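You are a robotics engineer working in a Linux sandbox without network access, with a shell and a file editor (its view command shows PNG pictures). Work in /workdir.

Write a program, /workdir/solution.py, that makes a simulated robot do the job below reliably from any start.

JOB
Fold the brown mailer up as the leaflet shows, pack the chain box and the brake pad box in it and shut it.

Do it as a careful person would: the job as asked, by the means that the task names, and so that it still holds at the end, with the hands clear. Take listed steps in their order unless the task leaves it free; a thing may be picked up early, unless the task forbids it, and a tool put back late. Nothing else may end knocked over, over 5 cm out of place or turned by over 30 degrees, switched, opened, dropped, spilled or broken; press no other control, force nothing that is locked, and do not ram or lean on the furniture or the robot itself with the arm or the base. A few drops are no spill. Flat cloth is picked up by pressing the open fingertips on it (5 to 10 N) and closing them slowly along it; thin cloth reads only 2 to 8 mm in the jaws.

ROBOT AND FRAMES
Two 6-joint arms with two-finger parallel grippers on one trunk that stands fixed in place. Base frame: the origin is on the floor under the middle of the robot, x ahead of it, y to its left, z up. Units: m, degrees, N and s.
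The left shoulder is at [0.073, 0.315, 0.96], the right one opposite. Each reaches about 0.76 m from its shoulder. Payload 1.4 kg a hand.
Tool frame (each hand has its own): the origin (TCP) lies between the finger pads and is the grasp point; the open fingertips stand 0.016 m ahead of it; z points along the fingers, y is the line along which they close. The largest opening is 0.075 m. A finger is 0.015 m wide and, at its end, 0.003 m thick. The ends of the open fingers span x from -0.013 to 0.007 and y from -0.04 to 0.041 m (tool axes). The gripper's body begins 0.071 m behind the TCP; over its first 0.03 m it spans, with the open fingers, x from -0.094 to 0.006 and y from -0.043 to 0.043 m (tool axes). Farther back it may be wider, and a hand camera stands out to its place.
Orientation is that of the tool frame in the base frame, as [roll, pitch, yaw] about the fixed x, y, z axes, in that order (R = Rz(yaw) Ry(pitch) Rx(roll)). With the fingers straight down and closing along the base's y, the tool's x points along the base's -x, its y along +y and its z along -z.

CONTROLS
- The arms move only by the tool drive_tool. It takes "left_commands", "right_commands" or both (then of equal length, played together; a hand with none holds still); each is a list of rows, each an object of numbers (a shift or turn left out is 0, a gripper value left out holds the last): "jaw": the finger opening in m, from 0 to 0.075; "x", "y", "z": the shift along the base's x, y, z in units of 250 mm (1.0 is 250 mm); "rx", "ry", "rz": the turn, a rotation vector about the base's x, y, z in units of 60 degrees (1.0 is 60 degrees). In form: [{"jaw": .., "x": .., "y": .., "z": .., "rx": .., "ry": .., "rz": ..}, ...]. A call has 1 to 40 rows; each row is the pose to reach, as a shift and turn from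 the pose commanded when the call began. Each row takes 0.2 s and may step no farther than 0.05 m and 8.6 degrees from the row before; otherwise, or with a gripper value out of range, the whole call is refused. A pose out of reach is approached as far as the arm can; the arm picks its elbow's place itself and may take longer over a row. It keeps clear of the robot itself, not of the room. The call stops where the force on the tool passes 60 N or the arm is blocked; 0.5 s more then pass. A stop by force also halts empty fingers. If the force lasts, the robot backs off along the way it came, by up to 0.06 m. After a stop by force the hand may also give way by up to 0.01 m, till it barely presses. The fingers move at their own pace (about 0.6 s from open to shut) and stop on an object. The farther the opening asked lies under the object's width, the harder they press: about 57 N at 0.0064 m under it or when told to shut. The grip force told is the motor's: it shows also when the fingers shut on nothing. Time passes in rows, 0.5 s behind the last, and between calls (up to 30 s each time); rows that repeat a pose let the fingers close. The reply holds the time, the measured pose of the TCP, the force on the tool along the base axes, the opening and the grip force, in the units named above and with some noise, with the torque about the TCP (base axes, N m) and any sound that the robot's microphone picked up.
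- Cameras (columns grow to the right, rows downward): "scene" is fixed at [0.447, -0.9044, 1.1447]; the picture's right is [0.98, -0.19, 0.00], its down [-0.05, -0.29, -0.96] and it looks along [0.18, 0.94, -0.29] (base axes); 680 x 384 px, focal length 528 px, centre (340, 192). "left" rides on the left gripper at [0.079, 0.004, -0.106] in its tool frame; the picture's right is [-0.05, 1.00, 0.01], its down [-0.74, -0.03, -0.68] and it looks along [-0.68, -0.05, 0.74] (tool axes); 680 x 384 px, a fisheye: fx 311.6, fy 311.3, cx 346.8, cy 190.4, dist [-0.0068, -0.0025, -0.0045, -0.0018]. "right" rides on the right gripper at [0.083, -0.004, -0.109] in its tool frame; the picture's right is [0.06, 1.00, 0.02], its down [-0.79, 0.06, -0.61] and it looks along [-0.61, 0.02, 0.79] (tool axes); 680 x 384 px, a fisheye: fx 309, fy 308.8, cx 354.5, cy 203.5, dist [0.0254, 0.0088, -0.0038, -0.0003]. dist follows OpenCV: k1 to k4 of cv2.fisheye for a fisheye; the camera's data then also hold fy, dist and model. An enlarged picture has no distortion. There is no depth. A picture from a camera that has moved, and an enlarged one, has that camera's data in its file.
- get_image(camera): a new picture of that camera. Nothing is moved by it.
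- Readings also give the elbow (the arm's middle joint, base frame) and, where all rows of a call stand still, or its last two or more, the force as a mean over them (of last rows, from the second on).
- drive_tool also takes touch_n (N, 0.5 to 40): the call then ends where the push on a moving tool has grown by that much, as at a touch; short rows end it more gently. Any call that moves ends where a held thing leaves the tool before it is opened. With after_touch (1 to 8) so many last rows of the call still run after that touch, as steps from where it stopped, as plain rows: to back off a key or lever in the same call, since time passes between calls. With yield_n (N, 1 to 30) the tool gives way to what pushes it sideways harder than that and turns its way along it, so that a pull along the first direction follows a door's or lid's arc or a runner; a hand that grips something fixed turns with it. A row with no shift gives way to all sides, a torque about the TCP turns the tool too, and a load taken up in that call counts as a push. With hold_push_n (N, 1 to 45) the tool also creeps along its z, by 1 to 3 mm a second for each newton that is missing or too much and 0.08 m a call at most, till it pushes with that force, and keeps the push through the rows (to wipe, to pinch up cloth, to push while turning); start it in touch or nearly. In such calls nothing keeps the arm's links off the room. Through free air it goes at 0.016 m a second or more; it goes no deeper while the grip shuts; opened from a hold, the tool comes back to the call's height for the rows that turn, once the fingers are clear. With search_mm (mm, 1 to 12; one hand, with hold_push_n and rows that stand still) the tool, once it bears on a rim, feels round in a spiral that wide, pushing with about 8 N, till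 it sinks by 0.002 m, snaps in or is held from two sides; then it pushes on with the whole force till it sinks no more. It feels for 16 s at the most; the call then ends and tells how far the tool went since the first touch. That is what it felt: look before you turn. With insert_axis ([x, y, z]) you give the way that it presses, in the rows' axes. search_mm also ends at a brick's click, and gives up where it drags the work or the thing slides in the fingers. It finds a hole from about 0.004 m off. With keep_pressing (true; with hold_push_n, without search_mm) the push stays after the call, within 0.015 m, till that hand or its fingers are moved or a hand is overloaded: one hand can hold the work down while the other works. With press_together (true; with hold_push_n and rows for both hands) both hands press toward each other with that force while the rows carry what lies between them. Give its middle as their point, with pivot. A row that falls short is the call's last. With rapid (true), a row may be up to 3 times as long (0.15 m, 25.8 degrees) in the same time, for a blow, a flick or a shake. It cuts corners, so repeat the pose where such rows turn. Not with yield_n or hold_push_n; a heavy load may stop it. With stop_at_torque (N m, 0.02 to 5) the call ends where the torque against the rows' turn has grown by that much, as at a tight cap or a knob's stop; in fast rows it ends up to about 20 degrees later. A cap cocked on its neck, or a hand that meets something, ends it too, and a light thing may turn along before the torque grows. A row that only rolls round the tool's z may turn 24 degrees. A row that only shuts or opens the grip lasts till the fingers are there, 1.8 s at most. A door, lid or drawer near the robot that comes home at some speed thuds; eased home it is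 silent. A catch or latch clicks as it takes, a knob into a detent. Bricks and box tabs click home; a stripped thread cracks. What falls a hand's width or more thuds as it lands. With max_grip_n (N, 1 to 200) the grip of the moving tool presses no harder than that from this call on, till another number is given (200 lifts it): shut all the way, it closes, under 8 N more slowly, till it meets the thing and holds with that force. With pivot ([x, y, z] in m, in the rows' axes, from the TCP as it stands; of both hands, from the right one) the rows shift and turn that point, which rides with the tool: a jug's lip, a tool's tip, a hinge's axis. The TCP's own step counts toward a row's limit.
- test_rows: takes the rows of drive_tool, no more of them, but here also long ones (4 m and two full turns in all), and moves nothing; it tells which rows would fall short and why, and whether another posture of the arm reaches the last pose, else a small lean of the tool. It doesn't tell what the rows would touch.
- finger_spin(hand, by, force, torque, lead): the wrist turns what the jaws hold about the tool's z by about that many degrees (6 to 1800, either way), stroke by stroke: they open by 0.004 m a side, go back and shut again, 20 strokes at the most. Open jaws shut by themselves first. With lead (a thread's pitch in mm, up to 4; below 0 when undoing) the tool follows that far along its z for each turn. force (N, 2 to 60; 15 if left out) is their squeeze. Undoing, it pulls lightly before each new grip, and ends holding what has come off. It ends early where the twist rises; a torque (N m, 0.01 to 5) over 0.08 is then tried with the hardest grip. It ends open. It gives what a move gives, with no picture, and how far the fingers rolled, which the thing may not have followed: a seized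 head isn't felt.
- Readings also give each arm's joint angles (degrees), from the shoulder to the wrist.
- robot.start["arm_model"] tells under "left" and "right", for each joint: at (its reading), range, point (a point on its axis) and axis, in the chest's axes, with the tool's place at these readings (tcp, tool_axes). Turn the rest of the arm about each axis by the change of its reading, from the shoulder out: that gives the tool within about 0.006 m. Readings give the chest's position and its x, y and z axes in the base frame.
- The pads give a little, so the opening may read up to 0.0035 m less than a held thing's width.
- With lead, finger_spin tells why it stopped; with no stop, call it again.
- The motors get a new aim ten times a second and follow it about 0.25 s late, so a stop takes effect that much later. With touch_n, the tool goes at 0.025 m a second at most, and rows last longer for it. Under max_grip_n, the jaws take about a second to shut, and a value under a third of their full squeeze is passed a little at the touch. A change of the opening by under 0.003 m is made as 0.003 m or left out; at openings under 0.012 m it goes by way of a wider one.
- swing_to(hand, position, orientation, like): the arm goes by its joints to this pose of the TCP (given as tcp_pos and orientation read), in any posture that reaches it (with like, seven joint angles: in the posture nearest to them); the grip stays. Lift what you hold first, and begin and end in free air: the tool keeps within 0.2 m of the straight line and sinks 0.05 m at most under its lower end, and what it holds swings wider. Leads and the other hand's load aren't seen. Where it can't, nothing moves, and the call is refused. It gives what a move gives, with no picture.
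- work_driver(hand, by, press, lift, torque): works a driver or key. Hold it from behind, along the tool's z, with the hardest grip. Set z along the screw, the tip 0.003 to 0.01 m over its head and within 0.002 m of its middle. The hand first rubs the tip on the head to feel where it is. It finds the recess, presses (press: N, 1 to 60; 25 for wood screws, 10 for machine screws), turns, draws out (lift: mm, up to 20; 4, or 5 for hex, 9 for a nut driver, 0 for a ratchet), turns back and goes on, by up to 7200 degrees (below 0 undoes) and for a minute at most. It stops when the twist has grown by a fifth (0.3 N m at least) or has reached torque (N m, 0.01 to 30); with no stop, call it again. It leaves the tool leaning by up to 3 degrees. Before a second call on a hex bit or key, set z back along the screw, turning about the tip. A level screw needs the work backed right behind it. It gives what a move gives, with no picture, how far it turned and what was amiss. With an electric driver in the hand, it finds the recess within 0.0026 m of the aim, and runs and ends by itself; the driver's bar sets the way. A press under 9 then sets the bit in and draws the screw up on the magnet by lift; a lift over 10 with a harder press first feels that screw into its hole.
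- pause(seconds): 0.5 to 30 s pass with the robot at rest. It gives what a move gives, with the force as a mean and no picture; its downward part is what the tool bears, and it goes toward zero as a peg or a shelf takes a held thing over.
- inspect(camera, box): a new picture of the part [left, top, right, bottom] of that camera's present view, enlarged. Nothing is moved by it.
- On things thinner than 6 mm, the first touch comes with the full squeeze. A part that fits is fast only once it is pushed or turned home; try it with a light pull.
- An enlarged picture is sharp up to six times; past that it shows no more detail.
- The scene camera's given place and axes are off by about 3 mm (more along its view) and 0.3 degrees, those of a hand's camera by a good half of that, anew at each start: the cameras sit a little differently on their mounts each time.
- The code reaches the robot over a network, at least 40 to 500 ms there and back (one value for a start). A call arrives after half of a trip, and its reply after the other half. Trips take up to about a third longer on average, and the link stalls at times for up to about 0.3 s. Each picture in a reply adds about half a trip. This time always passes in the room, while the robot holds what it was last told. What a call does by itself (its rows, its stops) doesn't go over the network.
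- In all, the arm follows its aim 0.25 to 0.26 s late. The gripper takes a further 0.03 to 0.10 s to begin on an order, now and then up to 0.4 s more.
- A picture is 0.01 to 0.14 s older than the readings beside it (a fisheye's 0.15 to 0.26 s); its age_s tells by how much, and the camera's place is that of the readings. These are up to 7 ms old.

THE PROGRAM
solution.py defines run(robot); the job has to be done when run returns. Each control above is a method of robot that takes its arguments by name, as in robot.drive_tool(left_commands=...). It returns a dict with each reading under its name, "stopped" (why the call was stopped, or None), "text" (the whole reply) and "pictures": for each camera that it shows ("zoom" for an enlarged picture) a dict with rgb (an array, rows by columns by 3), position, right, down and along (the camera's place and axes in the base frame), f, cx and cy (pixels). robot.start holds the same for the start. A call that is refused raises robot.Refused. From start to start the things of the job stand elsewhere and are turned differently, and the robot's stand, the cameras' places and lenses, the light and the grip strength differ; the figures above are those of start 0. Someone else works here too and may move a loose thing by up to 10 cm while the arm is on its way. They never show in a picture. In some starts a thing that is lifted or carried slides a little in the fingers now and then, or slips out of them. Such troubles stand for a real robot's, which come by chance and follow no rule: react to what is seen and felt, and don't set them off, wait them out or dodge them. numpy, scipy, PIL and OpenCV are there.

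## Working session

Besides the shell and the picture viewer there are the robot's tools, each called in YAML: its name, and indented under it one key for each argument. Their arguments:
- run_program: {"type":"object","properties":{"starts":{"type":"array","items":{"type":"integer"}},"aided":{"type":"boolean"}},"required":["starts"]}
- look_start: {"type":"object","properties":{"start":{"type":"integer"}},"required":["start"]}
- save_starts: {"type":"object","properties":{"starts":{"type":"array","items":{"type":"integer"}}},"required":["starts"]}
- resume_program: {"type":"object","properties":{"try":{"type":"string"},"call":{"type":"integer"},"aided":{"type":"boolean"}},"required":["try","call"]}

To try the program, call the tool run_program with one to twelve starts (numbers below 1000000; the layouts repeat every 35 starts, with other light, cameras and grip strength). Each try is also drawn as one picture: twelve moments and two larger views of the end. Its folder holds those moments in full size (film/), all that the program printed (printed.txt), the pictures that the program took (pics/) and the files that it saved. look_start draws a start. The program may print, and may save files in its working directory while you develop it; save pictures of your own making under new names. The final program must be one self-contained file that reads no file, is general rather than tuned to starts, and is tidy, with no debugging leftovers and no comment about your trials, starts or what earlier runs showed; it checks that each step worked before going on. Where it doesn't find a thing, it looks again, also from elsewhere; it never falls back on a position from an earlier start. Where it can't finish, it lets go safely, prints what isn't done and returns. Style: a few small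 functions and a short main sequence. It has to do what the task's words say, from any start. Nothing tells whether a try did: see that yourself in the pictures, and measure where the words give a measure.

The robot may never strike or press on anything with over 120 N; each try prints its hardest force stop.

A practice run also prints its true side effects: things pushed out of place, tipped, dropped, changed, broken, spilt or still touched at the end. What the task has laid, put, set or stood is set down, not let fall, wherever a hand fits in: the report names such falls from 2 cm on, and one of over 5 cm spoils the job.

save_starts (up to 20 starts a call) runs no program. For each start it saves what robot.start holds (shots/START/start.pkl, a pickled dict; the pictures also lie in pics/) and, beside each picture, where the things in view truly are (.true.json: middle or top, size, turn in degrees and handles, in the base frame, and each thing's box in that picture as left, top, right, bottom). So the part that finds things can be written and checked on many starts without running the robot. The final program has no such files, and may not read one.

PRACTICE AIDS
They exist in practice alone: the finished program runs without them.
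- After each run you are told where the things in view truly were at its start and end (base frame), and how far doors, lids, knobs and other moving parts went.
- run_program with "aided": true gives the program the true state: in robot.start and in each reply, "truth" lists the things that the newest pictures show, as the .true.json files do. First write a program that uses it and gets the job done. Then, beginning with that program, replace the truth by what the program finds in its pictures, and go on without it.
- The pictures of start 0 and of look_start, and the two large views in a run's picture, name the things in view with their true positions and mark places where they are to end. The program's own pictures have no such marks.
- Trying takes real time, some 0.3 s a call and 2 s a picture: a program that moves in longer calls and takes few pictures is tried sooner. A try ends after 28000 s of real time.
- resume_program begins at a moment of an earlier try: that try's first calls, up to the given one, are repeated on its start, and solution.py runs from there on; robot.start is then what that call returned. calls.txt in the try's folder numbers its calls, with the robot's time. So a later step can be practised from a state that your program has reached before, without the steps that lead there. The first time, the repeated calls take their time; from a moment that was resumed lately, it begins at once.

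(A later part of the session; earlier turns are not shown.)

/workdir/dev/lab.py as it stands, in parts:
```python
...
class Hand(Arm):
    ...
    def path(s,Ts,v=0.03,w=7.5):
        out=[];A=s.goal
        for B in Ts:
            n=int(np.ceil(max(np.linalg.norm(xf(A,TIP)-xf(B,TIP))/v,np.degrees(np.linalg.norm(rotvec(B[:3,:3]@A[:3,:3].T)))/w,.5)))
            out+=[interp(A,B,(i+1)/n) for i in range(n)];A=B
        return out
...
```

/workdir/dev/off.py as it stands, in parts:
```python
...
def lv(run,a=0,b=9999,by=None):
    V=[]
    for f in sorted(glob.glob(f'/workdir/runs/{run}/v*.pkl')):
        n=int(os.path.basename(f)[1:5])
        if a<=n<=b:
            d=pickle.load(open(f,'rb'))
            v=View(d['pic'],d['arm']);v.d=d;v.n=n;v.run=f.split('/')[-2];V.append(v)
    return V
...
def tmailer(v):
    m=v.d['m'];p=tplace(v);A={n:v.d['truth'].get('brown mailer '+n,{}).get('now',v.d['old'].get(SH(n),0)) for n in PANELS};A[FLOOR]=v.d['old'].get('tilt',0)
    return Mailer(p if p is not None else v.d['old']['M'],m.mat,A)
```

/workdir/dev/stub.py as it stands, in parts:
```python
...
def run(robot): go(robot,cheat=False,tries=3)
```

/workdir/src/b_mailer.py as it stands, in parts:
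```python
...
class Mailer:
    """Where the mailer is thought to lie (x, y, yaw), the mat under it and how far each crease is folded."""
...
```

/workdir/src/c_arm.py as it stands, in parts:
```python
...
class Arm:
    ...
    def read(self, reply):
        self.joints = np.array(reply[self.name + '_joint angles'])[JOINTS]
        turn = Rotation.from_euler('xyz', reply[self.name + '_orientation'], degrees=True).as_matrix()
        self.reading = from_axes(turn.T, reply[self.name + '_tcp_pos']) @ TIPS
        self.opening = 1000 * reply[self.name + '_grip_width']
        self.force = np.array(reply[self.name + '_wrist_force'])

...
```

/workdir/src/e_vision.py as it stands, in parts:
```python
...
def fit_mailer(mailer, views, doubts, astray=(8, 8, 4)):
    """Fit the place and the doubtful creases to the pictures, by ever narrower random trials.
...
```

```bash
cd /workdir; cat src/e_vision.py; cat dev/off.py dev/ed.py
```

```text
# ---------------------------------------------------------------- pictures

def sample(image, pixels):
    flat = pixels.reshape(-1, pixels.shape[-2], 2).astype(np.float32)
    return cv2.remap(image, flat, None, cv2.INTER_LINEAR).reshape(pixels.shape[:-1] + image.shape[2:])


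def blurred(image, sigma):
    return cv2.GaussianBlur(image.astype(np.float32), (0, 0), sigma)


FINGER = np.array([(8, 34, 3), (8, 44, 3), (-8, 34, 3), (-50, 34, -50), (12, 50, -28), (14, 62, -55)])


class View:
    """A picture of a hand's camera, with the places that show the mat and that may show card."""

    def __init__(self, picture, arm):
        self.picture, self.arm, self.joints, self.reading = picture, arm, arm.joints, arm.reading
        self.camera = self.placed(arm.errors)
        self.rgb = blurred(picture['rgb'], 0.6)
        red, green, blue = cv2.split(blurred(picture['rgb'], 1.5) + 10)
        self.blueness = np.log(blue / green)
        plain = (green > 60) & (self.blueness < 0.05)
        self.mat_tint = arm.mat_tint or np.percentile(np.log(red / green)[plain], 4)
        self.redness = np.log(red / green) - self.mat_tint
        self.mat = blurred(plain & (self.redness < 0.16), 1)
        self.card = blurred((red > 80) & (self.redness > 0.23), 1)

    def placed(self, errors):
        return self.arm.correction(self.joints, errors) @ self.reading @ pose(rot(errors[10:13])) @ self.arm.mount

    def pixels(self, points, camera=None):
        camera, picture = self.camera if camera is None else camera, self.picture
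        rays = (points - camera[:3, 3]) @ camera[:3, :3]
        across = np.hypot(rays[..., 0], rays[..., 1]) + 1e-9
        angle = np.arctan2(across, rays[..., 2])
        radius = np.where(angle < 1.15, angle * np.polyval([*picture['dist'][::-1], 1], angle ** 2), 9)
        focal, centre = (picture['f'], picture['fy']), (picture['cx'] - 0.5, picture['cy'] - 0.5)
        return rays[..., :2] * (radius / across)[..., None] * focal + centre

    @cached_property
    def edges(self):
        """For three blurs, the strength and the doubled direction of the edges, those of the own fingers left out."""
        shades = np.log(blurred(self.picture['rgb'], 1) + 15)
        down, right = np.gradient(shades, axis=(0, 1))
        edges = np.dstack([(down ** 2 - right ** 2).sum(2), -2 * (down * right).sum(2)])
        edges /= blurred((down ** 2 + right ** 2).sum(2), 3)[..., None] + 0.002
        for side in (LEFT, RIGHT):
            cv2.fillConvexPoly(edges, cv2.convexHull(np.int32(self.pixels(FINGER * (1, side, 1), self.arm.mount))), 0)
        return {blur: blurred(edges, blur) for blur in (1, 2, 4)}

    def across(self, points, normals, camera=None):
        """The pixels of points on level edges and the edges' outward normals in the picture."""
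        pixels = self.pixels(points, camera)
        along = self.pixels(points + np.cross(Z, normals), camera) - pixels
        return pixels, along[:, ::-1] * (-1, 1) / (norm(along, axis=1)[:, None] + 1e-9)


def level_grid(cell, height):
    return np.stack(np.meshgrid(np.arange(0, 1000, cell), np.arange(-700, 700, cell), height, indexing='ij'), -1)[:, :, 0]


def patches(mask, grid):
    """The outlines of a mask's patches, as places on the grid."""
    contours = cv2.findContours(np.uint8(mask), cv2.RETR_EXTERNAL, cv2.CHAIN_APPROX_NONE)[0]
    return [np.float32(grid[contour[:, 0, 1], contour[:, 0, 0], :2]) for contour in contours if len(contour) > 50]


CELL = 4
GRID = level_grid(CELL, 0)
BLANK_EDGE, BLANK_NORMALS = (np.vstack(part) for part in zip(*EDGES.values()))


def search_blank(view):
    """Roughly where the flat blank lies, by its outline against the mat."""
    pixels = view.pixels(GRID)
    mat, card = sample(view.mat, pixels), sample(view.card, pixels)
    best = (-np.inf, None)
    for yaw in range(0, 360, 5):
        shape = np.zeros((161, 161), np.float32)
        for *_, outline in PANELS.values():
            cv2.fillConvexPoly(shape, np.int32(80.5 + (outline @ rot(Z, yaw)[:2, :2].T)[:, ::-1] / CELL), 1)
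        ring = cv2.dilate(shape, np.ones((17, 17))) - shape
        score = cv2.matchTemplate(card - 2 * mat, shape, cv2.TM_CCORR) + 3 * cv2.matchTemplate(mat, ring, cv2.TM_CCORR)
        _, top, _, (column, row) = cv2.minMaxLoc(score)
        best = max(best, (top, (*GRID[row + 80, column + 80, :2], wrap(yaw))))
    return np.array(best[1], float)


def peak(profiles):
    """The height and the fractional index of each row's highest value."""
    index = np.clip(profiles.argmax(1), 1, profiles.shape[1] - 2)
    before, top, after = (profiles[np.arange(len(index)), index + k] for k in (-1, 0, 1))
    return top, index + np.clip((before - after) / (2 * (before - 2 * top + after) - 1e-6), -1, 1)


def sight_blank(view, camera, doubt):
    """The camera's pose in the flat blank's frame and its weight, from a guess off by up to doubt degrees."""
    edge, normals = BLANK_EDGE + CARD * Z, BLANK_NORMALS

    def contrast(trial):
        inner, outer = (view.pixels(edge[::3] + gap * normals[::3], trial) for gap in (-7, 7))
        return sample(view.card, inner) @ sample(view.mat, outer)

    turns = np.arange(-doubt, doubt + 0.1)
    camera = max((camera @ pose(rot((a, b, c))) for a in turns for b in turns for c in turns[::2]), key=contrast)
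    near_mat, red = cv2.dilate(view.mat, np.ones((5, 5))), view.rgb[..., 0].copy()
    for reach in (16, 12, 8, 5, 3, 2, 2):
        pixels, out = view.across(edge, normals, camera)
        line = pixels[:, None] + np.arange(-reach - 1, reach + 1.1, 0.5)[:, None] * out[:, None]
        likely = sample(view.card, line - 3 * out[:, None]) * sample(near_mat, line + 3 * out[:, None]) > 0.3
        shades = sample(red, line)
        drop, index = peak((shades[:, :-2] - shades[:, 2:]) * likely[:, 1:-1])
        seen = (drop > 10) & (pixels > 3).all(1) & (pixels < np.subtract(red.shape[::-1], 4)).all(1)
        found = pixels + (index / 2 - reach - 0.4)[:, None] * out
        for _ in range(3):
            miss, slope = jacobian(lambda move: ((view.pixels(edge[seen], camera @ twist(move)) - found[seen])
                                                 * out[seen]).sum(1), np.zeros(6))
            weighted = slope.T / (1 + (5 * miss / reach) ** 2)
            weight = weighted @ slope + 0.02 * np.eye(6)
            camera = camera @ twist(-np.linalg.solve(weight, weighted @ miss))
    if (abs(miss) < 1).sum() < max(100, 0.8 * seen.sum()):
        return None
    return camera, np.linalg.cholesky(inv(0.5 * inv(weight) + np.diag([0.1] * 3 + [0.004] * 3))).T


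def align_camera(arm, views):
    """Correct the camera's place on the hand by where it shows the open fingertips."""
    tips, found = np.array([(4.2, -39.2, -1), (4.2, 39.2, -1)]), []
    mean, steps = np.mean([view.rgb[..., 1] for view in views], 0), np.arange(-10, 10, 0.125)
    for guess in views[0].pixels(tips, arm.mount):
        patch = guess + np.stack(np.meshgrid(steps, steps + 3), -1)
        shades = sample(mean, patch)
        found.append(patch[2 * shades < np.median(shades[:40]) + np.percentile(shades, 2)][:400].mean(0))
    miss, slope = jacobian(lambda move: (views[0].pixels(tips, arm.mount @ shift(*move)) - found).ravel(), np.zeros(3))
    move = -np.linalg.lstsq(slope, miss, rcond=None)[0]
    if norm(move) < 9:
        arm.mount = arm.mount @ shift(*move)


def calibrate(arms, place, sights):
    """Fit both arms' errors and the blank's place to the cameras' poses as seen against the blank."""
    size = len(USUAL_ERRORS)
    usual, spread = np.r_[place, USUAL_ERRORS, USUAL_ERRORS], np.r_[[100] * 3, ERROR_SPREAD, ERROR_SPREAD]
    values = np.r_[place, arms[LEFT].errors, arms[RIGHT].errors]
    for _ in range(2):
        normal, pull = np.diag(spread ** -2.0), (usual - values) / spread ** 2
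        for view, camera, weight in sights:
            own = np.r_[:3, 3 + size * (view.arm.side == RIGHT) + np.arange(size)]
            miss, slope = jacobian(lambda v: weight @ untwist(inv(lying(*v[:3]) @ camera) @ view.placed(v[3:])),
                                   values[own])
            normal[np.ix_(own, own)] += slope.T @ slope
            pull[own] -= slope.T @ miss
        values = values + np.linalg.solve(normal, pull)
    place, arms[LEFT].errors, arms[RIGHT].errors = np.split(values, [3, 3 + size])
    return place


def find_mat(views):
    """The mat's corners."""
    votes = sum(sample(view.mat - 0.7 * (view.rgb.max(2) > 60), view.pixels(GRID)) for view in views)
    outline = max(patches(blurred(votes > 0.1, 3) > 0.5, GRID), key=cv2.contourArea)
    return cv2.boxPoints(cv2.minAreaRect(outline)).astype(float)


CHAIN, PADS = 'chain box', 'brake pad box'
BOX_SIZE = {CHAIN: (125, 52, 19), PADS: (73, 48, 17)}


def spot_box(view, name, floor=0):
    """Where a box lies (x, y, yaw): a patch of its size that keeps its shape over a wide range of tints."""
    grid = level_grid(2, floor + BOX_SIZE[name][2])
    pixels = view.pixels(grid)
    tint = sample((view.blueness + 0.3 if name == CHAIN else view.redness - 0.3) * (view.rgb.max(2) > 40), pixels)
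    tint[norm(grid[..., :2] - view.camera[:2, 3], axis=-1) > 380] = 0
    found = []
    for level in np.arange(0.05, tint.max(), 0.02):
        for outline in patches(tint > level, grid):
            centre, size, yaw = cv2.minAreaRect(outline)
            excess = np.subtract(sorted(size, reverse=True), BOX_SIZE[name][:2])
            if abs(excess).max() < 13 and cv2.contourArea(outline) > 0.8 * np.prod(size):
                found.append(np.r_[centre, yaw + 90 * (size[1] > size[0])])
    alike = max(([other for other in found if norm((other - one)[:2]) < 8] for one in found), key=len, default=[])
    return alike[len(alike) // 2] if len(alike) >= 3 else None


def seam(outline):
    """Pairs of points along an outline, in the middle of the card, and a third one inside it."""
    return np.array([[(*(start + part * run + step), CARD / 2) for step in (0, run / norm(run), -3 * normal)]
                     for start, run, normal in zip(*sides_of(outline)) for part in np.arange(2, norm(run), 5) / norm(run)])


SEAMS = {name: seam(outline) for name, (*_, outline) in PANELS.items()}


def in_sight(mailer, eye, points):
    """Which points, in the mailer's frame, are not hidden by any of its panels."""
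    clear = np.ones(len(points), bool)
    for name, fold in list(mailer.folds().items())[1:]:
        near, far = carry(inv(mailer.frame @ fold), eye), carry(inv(fold), points)
        crossing = far + (near - far) * (far[:, 2] / (far[:, 2] - near[2]))[:, None]
        clear &= (far[:, 2] * np.sign(near[2]) > -CARD) | (outside(PANELS[name][3], crossing) > 0)
    return clear


def agreement(view, guess, points, blur):
    """For trial sets of seam points near those of a guess: the length that edges bear out, and the length in view."""
    seams = guess.seams()
    here, ahead, inside = view.pixels(carry(guess.frame, seams)).transpose(1, 0, 2)
    turn = 2 * np.arctan2(*(ahead - here).T[::-1])
    seen = in_sight(guess, view.camera[:3, 3], seams[:, 0])
    pixels = view.pixels(points[:, seen])
    along = (sample(view.edges[blur], pixels) * np.c_[np.cos(turn), np.sin(turn)][seen]).sum(-1)
    cells = np.zeros((len(points), 120 * 70), np.float32)  # so that no edge counts twice
    np.put_along_axis(cells, np.int32(pixels / 6).clip(0, (119, 69)) @ (1, 120), along, 1)
    return np.array([cells.sum(1) - sample(view.mat, pixels + (inside - here)[seen]).sum(1) / 2, (cells != 0).sum(1)])


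def fit_mailer(mailer, views, doubts, astray=(8, 8, 4)):
    """Fit the place and the doubtful creases to the pictures, by ever narrower random trials.

    Returns the fitted mailer and the share of its seams that the pictures bear out.
    """
    def trial(values):
        return Mailer(values[:3], mailer.mat, {**mailer.angles, **dict(zip(doubts, values[3:]))})

    random = np.random.default_rng(0)
    values = usual = np.r_[mailer.place, [mailer.angles[name] for name in doubts]]
    spread = np.r_[astray, list(doubts.values())]
    scatter = np.diag(spread ** 2.0)
    for blur in (4, 4, 4, 4, 2, 2, 2, 2, 1, 1, 1, 1):
        points, slope = jacobian(lambda v: carry(lying(*v[:3]), trial(v).seams()[:, 0]).ravel(), values)
        moves = random.multivariate_normal(0 * values, scatter, 300)
        points = np.float32(points + moves @ slope.T).reshape(len(moves), -1, 3)
        scores, lengths = sum(agreement(view, trial(values), points, blur) for view in views)
        scores = scores - (((values + moves - usual) / spread) ** 2).sum(1)
        best = moves[np.argsort(scores)[-30:]]
        values, scatter = values + best.mean(0), 0.15 * scatter + 0.85 * best.T @ best / len(best)
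    return trial(values), scores.mean() / (1 + lengths.mean())


def scan_crease(mailer, views, name):
    """A crease's angle, tried over its whole range: it stays as it is unless the pictures clearly show another."""
    def merit(angle):
        guess = Mailer(mailer.place, mailer.mat, {**mailer.angles, name: angle})
        points = carry(guess.frame, guess.seams()[None, :, 0])
        return sum(agreement(view, guess, points, 2)[:, 0] @ (1, -0.1) for view in views)

    best = max(range(-11, 110, 4), key=merit)
    return best if merit(best) > merit(mailer.angles[name]) + 7 else mailer.angles[name]


import sys,pickle,time,glob,os;sys.path.insert(0,'/workdir/dev');import build;build.load(globals())
np.set_printoptions(precision=2,suppress=True,linewidth=220)
def load_views(run,arms=None,pat='v*'):
    st=int(run.split('start')[1])
    if arms is None:
        s=pickle.load(open(f'/workdir/shots/{st%35}/start.pkl','rb'));arms={k:Arm(s,k) for k in (LEFT,RIGHT)}
    V=[]
    for f in sorted(glob.glob(f'/workdir/runs/{run}/{pat}.pkl')):
        d=pickle.load(open(f,'rb'));a=arms[d['side']];p=d['pic'];a.joints=d['hands'][d['side']][2]
        a.reading=d.get('reading',from_axes([p['right'],p['down'],p['along']],p['position'])@inv(a.mount))
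        v=View(p,a);v.d=d;v.n=int(os.path.basename(f)[1:5]);V.append(v)
    return arms,V
def sheet(ims,c=2,k=1,f='/tmp/s.png'):
    ims=[np.ascontiguousarray(i).astype('uint8') for i in ims]
    while len(ims)%c: ims.append(ims[0]*0)
    im=np.vstack([np.hstack(ims[i:i+c]) for i in range(0,len(ims),c)])[...,::-1]
    cv2.imwrite(f,cv2.resize(im,None,fx=k,fy=k,interpolation=cv2.INTER_AREA))
def dots(im,u,col=(255,0,0),r=1):
    im=np.ascontiguousarray(im).copy()
    for p in u:
        if abs(p).max()<3000: cv2.circle(im,tuple(np.round(p).astype(int).tolist()),r,col,-1)
    return im
import json
def truth(s):
    T={}
    for f in glob.glob(f'/workdir/shots/{s}/pics/*.true.json'):
        d=json.load(open(f))
        for t in (d if isinstance(d,list) else d.get('things',d)): T[t['name']]=t
    return T
def lv(run,a=0,b=9999,by=None):
    V=[]
    for f in sorted(glob.glob(f'/workdir/runs/{run}/v*.pkl')):
        n=int(os.path.basename(f)[1:5])
        if a<=n<=b:
            d=pickle.load(open(f,'rb'))
            v=View(d['pic'],d['arm']);v.d=d;v.n=n;v.run=f.split('/')[-2];V.append(v)
    return V
def tplace(v,name='brown mailer'):
    t=v.d['truth'].get(name)
    if t: T=v.d['G']@lying(*1000*np.array(t['centre'][:2]),t['yaw']);return np.r_[T[:2,3],bearing(T[:,0])]
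def label(im,t): im=np.ascontiguousarray(im).astype('uint8');cv2.putText(im,str(t),(5,22),0,.7,(255,255,0),2);return im
def overlay(v,*ms):
    im=np.ascontiguousarray(255*(v.picture['rgb']/255)**.7).astype('uint8')
    for m,c in zip(ms,[(255,0,0),(0,0,255)]):
        P=m.seams()[:,0];im=dots(im,v.pixels(carry(m.frame,P[in_sight(m,v.camera[:3,3],P)])),c)
    return im
SH=lambda n:''.join(w[0] for w in n.split())
def tmailer(v):
    m=v.d['m'];p=tplace(v);A={n:v.d['truth'].get('brown mailer '+n,{}).get('now',v.d['old'].get(SH(n),0)) for n in PANELS};A[FLOOR]=v.d['old'].get('tilt',0)
    return Mailer(p if p is not None else v.d['old']['M'],m.mat,A)
import glob
def sub(old,new,n=1):
    hit=[f for f in sorted(glob.glob('/workdir/src/*.py')) if old in open(f).read()]
    c=sum(open(f).read().count(old) for f in hit)
    assert c==n or (n==0 and c),(c,old[:70])
    for f in hit: s=open(f).read();open(f,'w').write(s.replace(old,new))
def put(name,new):
    """replace a top-level function"""
    import re
    for f in sorted(glob.glob('/workdir/src/*.py')):
        s=open(f).read();k=re.search(r'^def '+name+r'\(.*?(?=^\S|\Z)',s,re.S|re.M)
        if k: open(f,'w').write(s[:k.start()]+(new.strip('\n')+'\n\n\n' if new else '')+s[k.end():]);return
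    raise KeyError(name)
```

```bash
cd /workdir/dev; cat > lidb.py <<'E'
from off import *
import re
from multiprocessing import Pool
HY=[(0,0),(0,51),(30,0),(30,55),(55,0),(55,55),(85,45),(70,100),(91,88)]
def one(run):
    out=[]
    t=open(f'/workdir/runs/{run}/log.txt').read();k=re.search(r'S17 @(\d+)',t)
    if not k: return out
    for v in lv(run,int(k[1])):
        if abs(v.camera[2,3])>480: continue
        T=tmailer(v);m=v.d['m'];o=[]
        for l,f in HY:
            g=Mailer(m.place,m.mat,{**m.angles,LID:l,FLAP:f})
            fit,sh=fit_mailer(g,[v],{LID:10,FLAP:10,WING[1]:3,WING[-1]:3});o.append((sh,fit))
        b=max(o,key=lambda x:x[0])[1]
        out.append(f"{run[2:]:10s} {v.n} true {T.angles[LID]:3.0f},{T.angles[FLAP]:3.0f} d{norm((T.place-m.place)[:2]):3.0f} best {b.angles[LID]:3.0f},{b.angles[FLAP]:3.0f} | "+' '.join(f'{100*s:3.0f}' for s,_ in o))
    return out
if __name__=='__main__':
    cv2.setNumThreads(1)
    print(HY)
    for o in Pool(2).imap(one,[os.path.basename(r) for p in sys.argv[1:] for r in sorted(glob.glob(f'/workdir/runs/{p}*'))]):
        for l in o: print(l)
E
time OMP_NUM_THREADS=1 python lidb.py 077
```

```text
[(0, 0), (0, 51), (30, 0), (30, 55), (55, 0), (55, 55), (85, 45), (70, 100), (91, 88)]
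7_start11  668 true  -1, -0 d  1 best  -1,  2 |  72  55  38  47  43  36  51  57  62
7_start11  682 true  -1, 51 d  1 best  -3, 51 |  89 107  85 100  49  47  77  86  89
7_start11  714 true  91, 88 d  0 best  92, 89 |  51  55  59  50  62  65  82  93 101
7_start12  571 true  -1,  0 d  1 best  -3,  4 |  75  57  47  43  38  42  59  58  64
7_start12  585 true  32,  0 d 59 best  34,  2 | -39 -36  52  36  39  29   5 -59 -68
7_start12  588 true  32,  0 d 59 best  34, -1 |  37  26  57  32  53  33  15  27  35
7_start12  592 true  32,  0 d  1 best  34, -3 |  85  73  92  81  89  74  69  76  77
7_start12  602 true  36,  0 d121 best -21, 52 | -55 -51 -73 -83 -67 -89 -96 -92 -101
7_start12  608 true  36,  0 d  2 best  37, 54 |  44  49 105 105 102 101  72  66  77
7_start12  618 true  36,  0 d  1 best  37, -1 |  49  51 106  92 101  91  80  81  87
7_start14  566 true  -1, -1 d  1 best  -1,  1 |  79  61  59  56  47  50  66  61  74
7_start14  580 true  -1, 51 d  0 best  -3, 53 |  86 104  71  97  51  44  78  77  84
7_start14  611 true  91, 88 d  4 best  92, 86 |  51  60  57  54  56  56  75  94  98
7_start2   592 true  -0, -1 d  2 best   1, -0 |  87  71  82  65  37  40  70  76  82
7_start2   606 true  -1, 51 d  1 best  -3, 51 |  92 113  86 107  41  39  81  98 101
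7_start2   637 true  91, 88 d  1 best  93, 87 |  39  46  45  46  60  60  75 103 103
7_start3   619 true  -1, -1 d  1 best  -2,  0 |  83  64  77  61  48  50  68  77  71
7_start3   633 true  -1, 50 d  4 best  -1, 49 |  91 114  87 108  63  94  82  89  88
7_start3   664 true  86, 44 d 26 best  55, 46 |  67  73  84  87  88  92  55  80  66
7_start3   668 true  86, 44 d  2 best  54, -6 |  68  88 107 107 112 111  72 109  99
7_start3   678 true  54, 44 d 83 best  41, 43 | -20 -18 -21 -30 -40 -18 -38 -37 -46
7_start3   684 true  54, 44 d  1 best  54, -2 |  41  42 110 107 114 110  90 108 113
7_start3   694 true  54, 48 d 80 best  47, 35 | -37 -33 -40 -39 -29 -23 -38 -72 -68
7_start3   725 true  86, 43 d  3 best  55, 44 |  49  45 101 100 106 109  69 107  81
7_start3   729 true  86, 43 d  1 best  55, 41 |  45  37  94  98  99 104  70 100  82
7_start3   739 true  54, 50 d 82 best  -8, 70 | -29 -24 -29 -35 -43 -29 -46 -34 -42
7_start4   565 true  -1, -1 d  1 best  -1,  0 |  81  65  57  59  54  41  77  77  80
7_start4   579 true  -1, 51 d  2 best  -3, 51 |  92 113  84 105  58  45  76  85  81
7_start4   610 true  91, 88 d  6 best  87, 86 |  48  56  50  59  80  83  90  91  92
7_start5   619 true  -1, -0 d  1 best  -0,  0 |  95  79  90  74  49  50  53  77  80
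7_start5   633 true  -1, 51 d  2 best  -3, 51 |  87 112  82 106  35  71  47  77  88
7_start5   664 true  91, 88 d  4 best  91, 88 |  43  50  43  53  69  51  71  93  97
7_start6   611 true  -1,  0 d  2 best  -1,  1 |  90  69  85  63  21  21  63  67  72
7_start6   625 true  -1, 52 d  0 best  -2, 52 |  82 108  70 103  46  71  66  84  91
7_start6   656 true  91, 88 d  5 best  91, 89 |  31  32  37  36  78  74  87 103 106
7_start8   649 true  -0, -0 d  3 best  -1,  3 |  87  70  64  54  48  56  65  68  68
7_start8   663 true  31,  0 d 55 best  34,  6 | -21 -16  51 -24  32  42   2 -22 -18
7_start8   673 true  35,  0 d 95 best  30, 10 | -39 -50 -36 -57 -68 -66 -97 -83 -89
7_start8   704 true  54,  0 d 39 best  56,  5 |  25  32  33  35  81  77  57  80  65
7_start8   708 true  54,  0 d  2 best  56, -3 |  37  44  95  85  99  88  57  87  69
7_start8   718 true  54,  0 d 70 best  -4, 59 | -37 -10 -18 -20 -10 -16 -29 -34 -63
7_start8   724 true  54,  0 d  0 best  55, -3 |  29  29  89  81  95  86  80  92  90
7_start8   734 true  54,  0 d 84 best  40, -2 | -25 -25 -20 -22 -19 -29 -44 -22 -35
7_start8   765 true  55,  0 d 99 best  28, 56 | -46 -34 -29 -28 -45 -45 -80 -50 -72
7_start8   768 true  55,  0 d 99 best  53,  3 | -75 -79 -52 -34 -28 -31 -39 -45 -59
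7_start9   607 true  -1, -0 d  1 best  -0, -1 |  90  75  84  64  52  52  68  72  73
7_start9   621 true  -1, 51 d  3 best  -3, 51 |  93 114  65 109  53  93  85  93  90
7_start9   652 true  85, 50 d  3 best  55, 47 |  38  35  97 100 102 104  65 101  75
7_start9   656 true  85, 50 d  1 best  56, 45 |  39  42  92  96  96 100  63  98  76
7_start9   687 true  86, 50 d  1 best  55, 46 |  37  39  96 100 102 105  62 104  76
7_start9   691 true  86, 50 d  2 best  55, 46 |  38  40  98 101 103 106  66 104  78
7_start9   722 true  86, 50 d  2 best  55, 46 |  39  41  96 100 102 105  65 103  75
7_start9   726 true  86, 50 d  3 best  55, 46 |  40  28  91  95  97 100  68  95  80
real	1m24.335s
user	2m43.271s
sys	0m0.632s
```

```bash
cd /workdir; cat src/f_survey.py src/i_walls.py src/j_sides.py; cat dev/dry.py
```

```text
def viewpoint(arm, attitude, target, distance):
    """The hand's pose, turned as given, from which its camera sees the target beyond the fingertips."""
    return shift(*(target - carry(attitude @ arm.mount, (0, -min(0.22 * distance, 0.55 * (distance - 150)), distance)))) @ attitude


def look_at(rig, side, target, distance, lean, camera=None):
    """A view of a point from the given bearing or else from the shoulder's, with at least so much lean."""
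    arm = rig.arms[side]
    camera = bearing(arm.points[0] - target) if camera is None else camera
    arm.jaw = 75
    rig.glide({side: arm.handiest(viewpoint(arm, hand_at(target, camera, lean + more, camera), target, distance)
                                  for more in range(0, 40, 3))})
    return rig.look(side)


def survey_poses(arm, mailer, count=9):
    """Poses from which the blank is in view, as different from each other as the arm allows."""
    random, found = np.random.default_rng(0), []
    middle = carry(mailer.frame, (0, 50, 0))
    home = bearing(arm.points[0] - middle)
    for _ in range(400):
        roll, lean, tilt, distance = random.uniform((-100, -10, -45, 260), (100, 55, 45, 400))
        attitude = pose(rot(heading(home), tilt)) @ hand_at((0, 0, 0), home + roll, lean, home)
        target = viewpoint(arm, attitude, middle, distance)
        parts = carry(target, [(0, 0, 0), (100, 0, -130), (-45, 0, -190)])
        if parts[:, 2].min() > 110 and parts[:, 0].min() > 230 and parts[:, 0].max() < mailer.place[0] + 180:
            joints, margin = arm.solve(target)
            if margin > 6 and joints[2] > 75 and (arm.side * parts[:, 1]).max() < 190:
                found.append((joints * (3, 2, 1, 1.5, 1.5, 0.7), target))
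    chosen = found[:1]
    while 0 < len(chosen) < count:
        chosen.append(max(found, key=lambda new: min(norm(new[0] - old[0]) for old in chosen)))
    return [target for joints, target in sorted(chosen, key=lambda entry: entry[0][5])]


def spot_blank(rig, side):
    """Look for the flat blank from one place after another."""
    arm = rig.arms[side]
    for y, turn in ((80, 0), (200, 40), (-20, 0), (120, 80)):
        rig.glide({side: hand_at((400, -y * side, 260), 180 + turn * side, 20, 180 + turn * side)})
        view = rig.look(side)
        place = search_blank(view)
        sight = sight_blank(view, inv(lying(*place)) @ view.camera, 4)
        if sight:
            arm.mat_tint = view.mat_tint
            return place, (view, *sight)
    raise Trouble('the flat mailer is not to be seen')


def survey(rig):
    """Find the flat blank and, with it as the pattern, each arm's errors."""
    sights = []
    for side, arm in rig.arms.items():
        rig.park(-side)
        guess, sight = spot_blank(rig, side)
        place = calibrate(rig.arms, place if sights else guess, sights + [sight])
        sights.append(sight)
        for number, target in enumerate(survey_poses(arm, Mailer(place))):
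            rig.glide({side: target})
            view = rig.look(side)
            sight = sight_blank(view, inv(lying(*place)) @ view.camera, 6 if number < 3 else 2)
            if sight:
                sights.append((view, *sight))
                place = calibrate(rig.arms, place, sights)
        align_camera(arm, [view for view, *_ in sights if view.arm is arm])
    place = calibrate(rig.arms, place, sights)
    return Mailer(place, find_mat([view for view, *_ in sights])), sights


# ---------------------------------------------------------------- the front and back walls

def behind_wall(mailer, wall, angle, x, radius, under):
    return mailer.spot(wall, (x, (54 + radius) * PANELS[wall][2][1], -under), {FLOOR: 0, wall: angle})


def lift_wing(rig, mailer, side):
    """Push a finger's pad against a wing's edge and bend it up, so that a finger fits under it."""
    def edge(angle, gap=0):
        return finger(mailer, side, mailer.spot(WING[RIGHT], (135.4 + gap, 175, -0.5), {WING[RIGHT]: angle}), 8, 30, 40)

    inward = -side * mailer.frame[:3, 0]
    hold_down(rig, mailer, -side, (45, 170))
    approach(rig, mailer, side, edge(0, 5), 40)
    mailer.hoped = {WING[side]: 22}
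    rig.press({side: -4 * Z})
    rig.arms[side].push = 11 * inward - 3 * Z
    rig.trace({side: [edge(0)]}, 1)
    rig.arms[side].push = 11 * inward
    rig.trace({side: [edge(15), edge(28)]}, 4)
    rig.arms[side].push = 7 * inward
    rig.trace({side: [edge(42)]}, 4)
    rig.ease(side, [edge(30), edge(25, 15)], 4)
    observe(rig, mailer, side, (70, 80, 0))
    return mailer.angles[WING[side]] > 10


def bend_back(rig, mailer, side):
    """Slide one finger in under a wing and bend the back wall part way up by the lid."""
    hold_down(rig, mailer, -side, (10, -5))
    approach(rig, mailer, side, finger(mailer, side, (146, 172, 4), 64, 25, 72), 72, 40)
    rig.trace({side: [finger(mailer, side, (92, 166, 5), 64, 25, 72)]})
    arc = [finger(mailer, side, behind_wall(mailer, BACK, angle, x, 108, under), lean, slant, 72)
           for angle, x, under, lean, slant in ((4, 80, 0, 66, 25), (8, 66, 5, 68, 25), (16, 60, 7, 72, 20),
                                                (30, 60, 9, 76, 15), (48, 60, 10, 76, 15), (66, 60, 10, 76, 15),
                                                (84, 60, 10, 76, 15), (30, 175, 9, 76, 15))]
    mailer.hoped = {BACK: 34, WING[side]: 15}
    rig.labour(side, arc[:7], 8)
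    rig.ease(side, arc[5:2:-1] + arc[7:])
    observe(rig, mailer, side, (50, 60, 30))
    return mailer.angles[BACK] > 26


def tip_up(rig, mailer, side):
    """Press the bent-up lid down on the mat: the blank rocks over, and the front wall stands clear of the mat."""
    arc = [finger(mailer, side, behind_wall(mailer, BACK, part * mailer.angles[BACK], 122, 112, -3), 0, 34, 72)
           for part in (1.5, 1, 0.6, 0.3)]
    withdraw(rig, mailer, -side)
    approach(rig, mailer, side, arc[0], 72, 130)
    mailer.hoped = {FLOOR: mailer.angles[BACK]}
    rig.trace({side: arc}, 6)
    rig.wait(2)
    rig.trace({side: arc[::-1]})
    observe(rig, mailer, side)
    if mailer.angles[FLOOR] < 10:
        raise Trouble('the blank did not rock over')


def raise_front(rig, mailer, side):
    """Crease the front wall far past upright and hold it there, as the card springs back."""
    if mailer.angles[FRONT] < 20:
        tip_up(rig, mailer, side)
    arc = [mailer.hand(side, behind_wall(mailer, FRONT, angle, 45, np.interp(angle, (10, 70), (42, 47)), np.interp(angle, (10, 30, 90), (5, 12, 3))),
                       0, 42, np.interp(angle, (50, 130), (-65, -25)))
           for angle in (10, 25, 40, 55, 70, 85, 100, 115, 130, 143, 148, 148)]
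    approach(rig, mailer, side, shift(*20 * Z - 18 * mailer.frame[:3, 1]) @ arc[0], 0, 130)
    rig.trace({side: arc[:1]})
    press_on(rig, mailer, -side, tongs(mailer, -side, (-10, 33, CARD + 0.5), 35), 22)
    mailer.angles[FLOOR], mailer.hoped = 0, {FRONT: 85}
    rig.labour(side, arc, 10)
    rig.wait(20)
    rig.ease(side, arc[:3:-1])
    observe(rig, mailer, side, (50, 0, 30))
    return mailer.angles[FRONT] > 80


def raise_back(rig, mailer, side):
    """Crease the back wall likewise, by the lid, holding the blank by a side strip."""
    def at(angle, x=None):
        radius, under = np.interp(angle, (115, 143), (105, 70)), np.interp(angle, (45, 90, 140), (14, 10, 5))
        point = behind_wall(mailer, BACK, angle, x or np.interp(angle, (85, 130), (60, 30)), radius, under)
        lean, slant = np.interp(angle, (18, 40, 85, 130), (66, 72, 72, 55)), np.interp(angle, (20, 70), (25, 12))
        return finger(mailer, side, point, lean, slant)

    hold_down(rig, mailer, -side, (204, 0))
    start = min(mailer.angles[BACK] - 5, 70)
    approach(rig, mailer, side, at(start, 175), 0)
    mailer.hoped = {BACK: 85, WING[-side]: 10}
    rig.labour(side, map(at, (*np.linspace(start, 130, 8), 143, 148, 148)), 10)
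    rig.wait(20)
    rig.ease(side, [*map(at, range(145, 54, -15)), at(55, 175)])
    observe(rig, mailer, side)
    return mailer.angles[BACK] > 82.5


# ---------------------------------------------------------------- the ears and the side walls

def fold_ear(rig, mailer, side, ear):
    def at(angle, out=0):
        flat_point = 129, way * np.interp(angle, (10, 60, 145), (66, 73, 64)), np.interp(angle, (0, 70), (-6, -4))
        point = mailer.spot(ear[RIGHT], flat_point, {ear[RIGHT]: angle, wall: np.interp(angle, (0, 30), (84, 88))})
        if wall == BACK:
            return mailer.hand(side, point + out * X, -90, 53, np.interp(angle, (-15, 35, 145), (-10, -45, -60)))
        return mailer.hand(side, point + out * X, 0, 44, np.interp(angle, (0, 100), (-45, 0)))

    wall, way = (BACK, 1) if ear is BACK_EAR else (FRONT, -1)
    hold_down(rig, mailer, -side)
    approach(rig, mailer, side, at(-28, 35), 0)
    mailer.hoped = {ear[side]: 82}
    if not mailer.locked(wall):
        mailer.angles[wall] = 78  # it gives way a little
    rig.labour(side, [at(angle) for angle in (-28, -10, 10, 35, 60, 85, 110, 130, 146)], 5)
    rig.wait(12)
    rig.ease(side, [at(125), at(105), at(85), at(50), at(35, 45)])
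    observe(rig, mailer, side, (50, 30 - 40 * way, 30))
    return mailer.angles[ear[side]] > 68


def square_walls(rig, mailer, side):
    """Push the front wall upright again, and the back wall by the bent wing, turning that back out of the way."""
    def wing(x, wall, angle):
        point = mailer.spot(WING[RIGHT], (x, 160, CARD / 2), {BACK: wall, LID: 0, WING[RIGHT]: angle})
        return mailer.hand(side, point, -angle, 35, -angle)

    hold_down(rig, mailer, -side)
    push = [mailer.hand(side, (75, y, 45), 0, 44, -45) for y in (-85, -57, -85)]
    approach(rig, mailer, side, push[0], 0)
    rig.trace({side: push[1:2]}, 4)
    rig.trace({side: push[2:]}, 4)
    bent = np.clip(mailer.angles[WING[side]], 0, 18)
    approach(rig, mailer, side, wing(160, 80, bent), 60)
    rig.trace({side: [wing(106, 80, bent)]})
    mailer.hoped = {FRONT: 85, BACK: 84, WING[side]: 3}
    rig.grip(side, 0)
    rig.trace({side: [wing(106, 89, -1.2 * bent)]}, 2)
    rig.wait(5)
    rig.trace({side: [wing(106, 90, 0)]}, 2)
    rig.grip(side, 50)
    rig.trace({side: [wing(165, 86, 0)]}, 20)


def strip_gap(mailer, side):
    return mailer.spot(INNER[side], (223.4 * side, 0, 0))[2]


def lift_strip(rig, mailer, side):
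    """Push a finger's pad against a side strip's end and bend the strip up, so that a finger fits under it."""
    def at(angle, radius):
        return finger(mailer, side, (156.3, 0, -0.5) + radius * rot(Y, -angle) @ X, np.clip(angle - 14, 10, 44), 14, 40)

    hold_down(rig, mailer, -side)
    approach(rig, mailer, side, at(0, 72), 40)
    mailer.hoped.update({OUTER[side]: 1, RIM[side]: 18, INNER[side]: 4})
    rig.trace({side: [at(0, 67)]}, 1.5)
    push_against(rig, mailer, side, -9, 3)
    rig.trace({side: [at(13, 67), at(26, 68)]}, 2)
    for angle in (36, 46, 56, 66):
        rig.arms[side].push = -6 * mailer.frame[:3, :3] @ (rot(Y, 28 - angle) @ X * (side, 1, 1))
        rig.trace({side: [at(angle, 70)]}, 3)
    rig.ease(side, [at(45, 70), at(20, 95)])
    push_against(rig, mailer, side, 0)


def roll_in(rig, mailer, side):
    """Raise the outer wall from under the strip's end; one finger then holds it while the other rolls the rest in."""
    def under(angle):
        point = (93.3, -10, 0) + (77 + angle / 15) * rot(Y, -angle) @ X
        jaw = np.interp(angle, (35, 80), (0, 43))
        return jaw, finger(mailer, side, point, np.interp(angle, (4, 70), (53, 60)), 25, -jaw)

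    def astride(z, lean, jaw=26):
        return jaw, finger(mailer, side, (96.5, -10, z), lean, 25, jaw)

    arm = rig.arms[side]
    roll = [*map(astride, (58, 57, 56, 54, 50, 41, 32, 22), (60, 45, 30, 15, 0, 0, 0, 0))]
    approach(rig, mailer, side, finger(mailer, side, (240, -10, 7), 53, 25), 0)
    rig.trace({side: [under(4)[1]]})
    # Creasing the wall's top swings the ears in under the inner wall: back off for them to spring out again.
    for stroke in ([*map(under, range(8, 93, 12)), astride(54, 60, 32), *roll[:5]], roll[1:]):
        arm.push = 0 * Z
        for arm.jaw, target in stroke:
            rig.labour(side, [target], 8)
            if arm.lag[2] < -16:
                raise Trouble('the %s is caught on an ear' % INNER[side])
    rig.ease(side, [finger(mailer, side, (85, -10, 22), 13, 25)])
    withdraw(rig, mailer, -side)
    rig.trace({side: [finger(mailer, side, (89, -10, 22), 0, 25)]})


def seat_tabs(rig, side):
    """Squeeze the rolled wall until its tabs have crept over the floor to their slots, then pull it down into them."""
    arm, rig.clicks = rig.arms[side], 0
    for _ in range(6):
        rig.grip(side, 0)
        rig.wait(6)
        if arm.opening < 11:
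            break
        rig.grip(side, 34)
    if not 6 < arm.opening < 11:
        raise Trouble('the %s did not roll in' % INNER[side])
    rig.press({side: -35 * Z})
    for force in (200, 35, 25, 18, 12):
        if rig.clicks < 2:
            rig.grip(side, 0, force)
            rig.wait(2)
    return rig.clicks >= 2


def lock_side(rig, mailer, side):
    """Roll a side strip in over the ears and see that it stays."""
    if not all(mailer.angles[ear[side]] > 68 or fold_ear(rig, mailer, side, ear) for ear in (BACK_EAR, FRONT_EAR)):
        return False
    if not mailer.locked(FRONT):
        square_walls(rig, mailer, side)
    if strip_gap(mailer, side) < 14:
        lift_strip(rig, mailer, side)
    observe(rig, mailer, side, (130, 0, 0))
    if strip_gap(mailer, side) < 14:
        return False
    hold_down(rig, mailer, -side)
    mailer.hoped = {OUTER[side]: 52, RIM[side]: 46, INNER[side]: 35}  # where it springs to unless it locks
    roll_in(rig, mailer, side)
    if seat_tabs(rig, side):
        locked = FRONT, BACK, *(part[side] for part in (FRONT_EAR, BACK_EAR, OUTER, RIM, INNER))
        mailer.angles, mailer.hoped = {**mailer.angles, **dict.fromkeys(locked, 90)}, {}
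    observe(rig, mailer, side)
    return mailer.locked(INNER[side])


"""python dry.py CALL : dry-run solution.py from the newest checkpoint with that call number (kinematics only)"""
import sys,os;os.chdir('/tmp');sys.path.insert(0,'/workdir/dev')
import chk,harness as h
from harness import *
if '/' in sys.argv[1]:
    r,c=sys.argv[1].split('/');k,d,H.m,hh=[e for e in stream(glob.glob(f'/workdir/runs/{r}*/ck.pkl')[0]) if e[3]['n']<=int(c)][-1]
else: f=max(glob.glob(f'/workdir/ck/*_{sys.argv[1]}_*.pkl'),key=os.path.getmtime);k,d,H.m,hh=pickle.load(open(f,'rb'))
rig=H.rig=Rig.__new__(Rig);rig.__dict__.update(d);H.n=hh['n'];H.truth={};H.extra=hh['extra']
H.t=0
rig.robot=type('R',(),dict(Refused=KeyError))
for a in rig.arms.values():
    if not hasattr(a,'push'): a.push=a.load=np.zeros(3)
if len(sys.argv)>2: H.m.place=np.array(eval(sys.argv[2]),float)
seen={};chk.ARMS.update(rig.arms)
def where():
    fr=sys._getframe(2);st=[]
    while fr:
        if fr.f_code.co_name not in('play','<module>','<lambda>','run','go','attempt','logged'): st.append(f'{fr.f_code.co_name}:{fr.f_lineno}')
        fr=fr.f_back
    return '/'.join(st[::-1][:3])
_step=Arm.step_to
def step_to(a,aim):
    _step(a,aim);a.joints=aim;a.reading=shift(*.8*a.load)@a.chain(aim)[0];a.opening=max(a.jaw,getattr(H,'held',0))
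    T=a.correction(aim)@a.order;P=carry(T,chk.BODY[::3]);o=rig.arms[-a.side]
    vals={'platform':np.maximum(P[:,0]-172,P[:,2]-118).min()-8,'mat':carry(a.goal,np.vstack([chk.hand_pts(a.jaw),chk.BODY[::3]]))[:,2].min()-6,'arms':chk.gap(T,o.correction(o.aim)@o.order)-50 if norm(T[:3,3]-o.goal[:3,3])<330 else 99,'motors':chk.armgap(a.side,a.goal,aim,o.goal,o.aim)[0]-8,
          'J3':aim[2]-60,'limit':min((aim-a.range[:,0]).min(),(a.range[:,1]-aim).min())-8}
    fr=sys._getframe(1);names=set()
    while fr: names.add(fr.f_code.co_name);fr=fr.f_back
    free=names&{'approach','withdraw','glide','rise','reach'}
    if norm(a.goal[:2,3]-H.m.place[:2])<330:
        F=H.m.folds();W=np.vstack([carry(H.m.frame@F[n],P[::5]) for n,P in chk.PTS.items()]);N=np.concatenate([[n]*len(P[::5]) for n,P in chk.PTS.items()])
        for k,d in chk.arm_sdf(a.side,a.goal,aim,W,a.opening)[0].items():
            if k=='fing':
                if not free: continue
                d=np.where(carry(inv(a.goal),W)[:,2]>-12,99,d)
            vals[chk.SHORT(N[d.argmin()])+':'+k]=d.min()-1.5-6
    for n,v in vals.items():
        if v<0: key=(where(),a.name,n);seen[key]=min(v,seen.get(key,0))
Arm.step_to=step_to
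def call(s,*a,**k): H.n+=1;s.clicks+=2*(sys._getframe(2).f_code.co_name=='seat_tabs');return dict(stopped=None,text='')
Rig.call=call
h.begin=lambda r:(rig,H.m)
for n in('tab','zoom','shot','mark','peek','sync','log'): setattr(h,n,lambda *a,**k:None)
Rig.look=lambda s,side:None
h.scan_crease=lambda m,v,n:m.angles[n];h.fit_mailer=lambda m,*a:(m,1);h.holds_box=h.autock=lambda *a:None;h.note=lambda *a:"trouble" in a[0] and print(*a);h.search_blank=lambda v:H.m.place;H.last=None
BOX=eval(os.environ.get('BOX','((400,380,80),(400,-350,90))'))
h.spot_box=lambda v,name,floor=0:H.m.place if floor else np.array(BOX[name!=CHAIN],float)
h.sync=h.shot=lambda *a:None
for k,v in dict(came_in={},clicks=0).items(): rig.__dict__.setdefault(k,v)
if not hasattr(H.m,'mat'): H.m.mat=np.array([(280,-300),(280,300),(780,300),(780,-300.)])
H.step=hh.get('step');H.held=8
g={};exec(compile(open('/workdir/solution.py').read(),'solution.py','exec'),g)
try: g['run'](None)
finally:
    out={}
    for (w,a,n),v in seen.items():
        if v<-float(os.environ.get("THR",3)): d=out.setdefault(w.split("/")[0]+" "+a[0],{});d[n]=min(round(v),d.get(n,0))
    for k,d in out.items(): print(k,*[f"{n}{v}" for n,v in d.items()])
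    print('calls',H.n)
```

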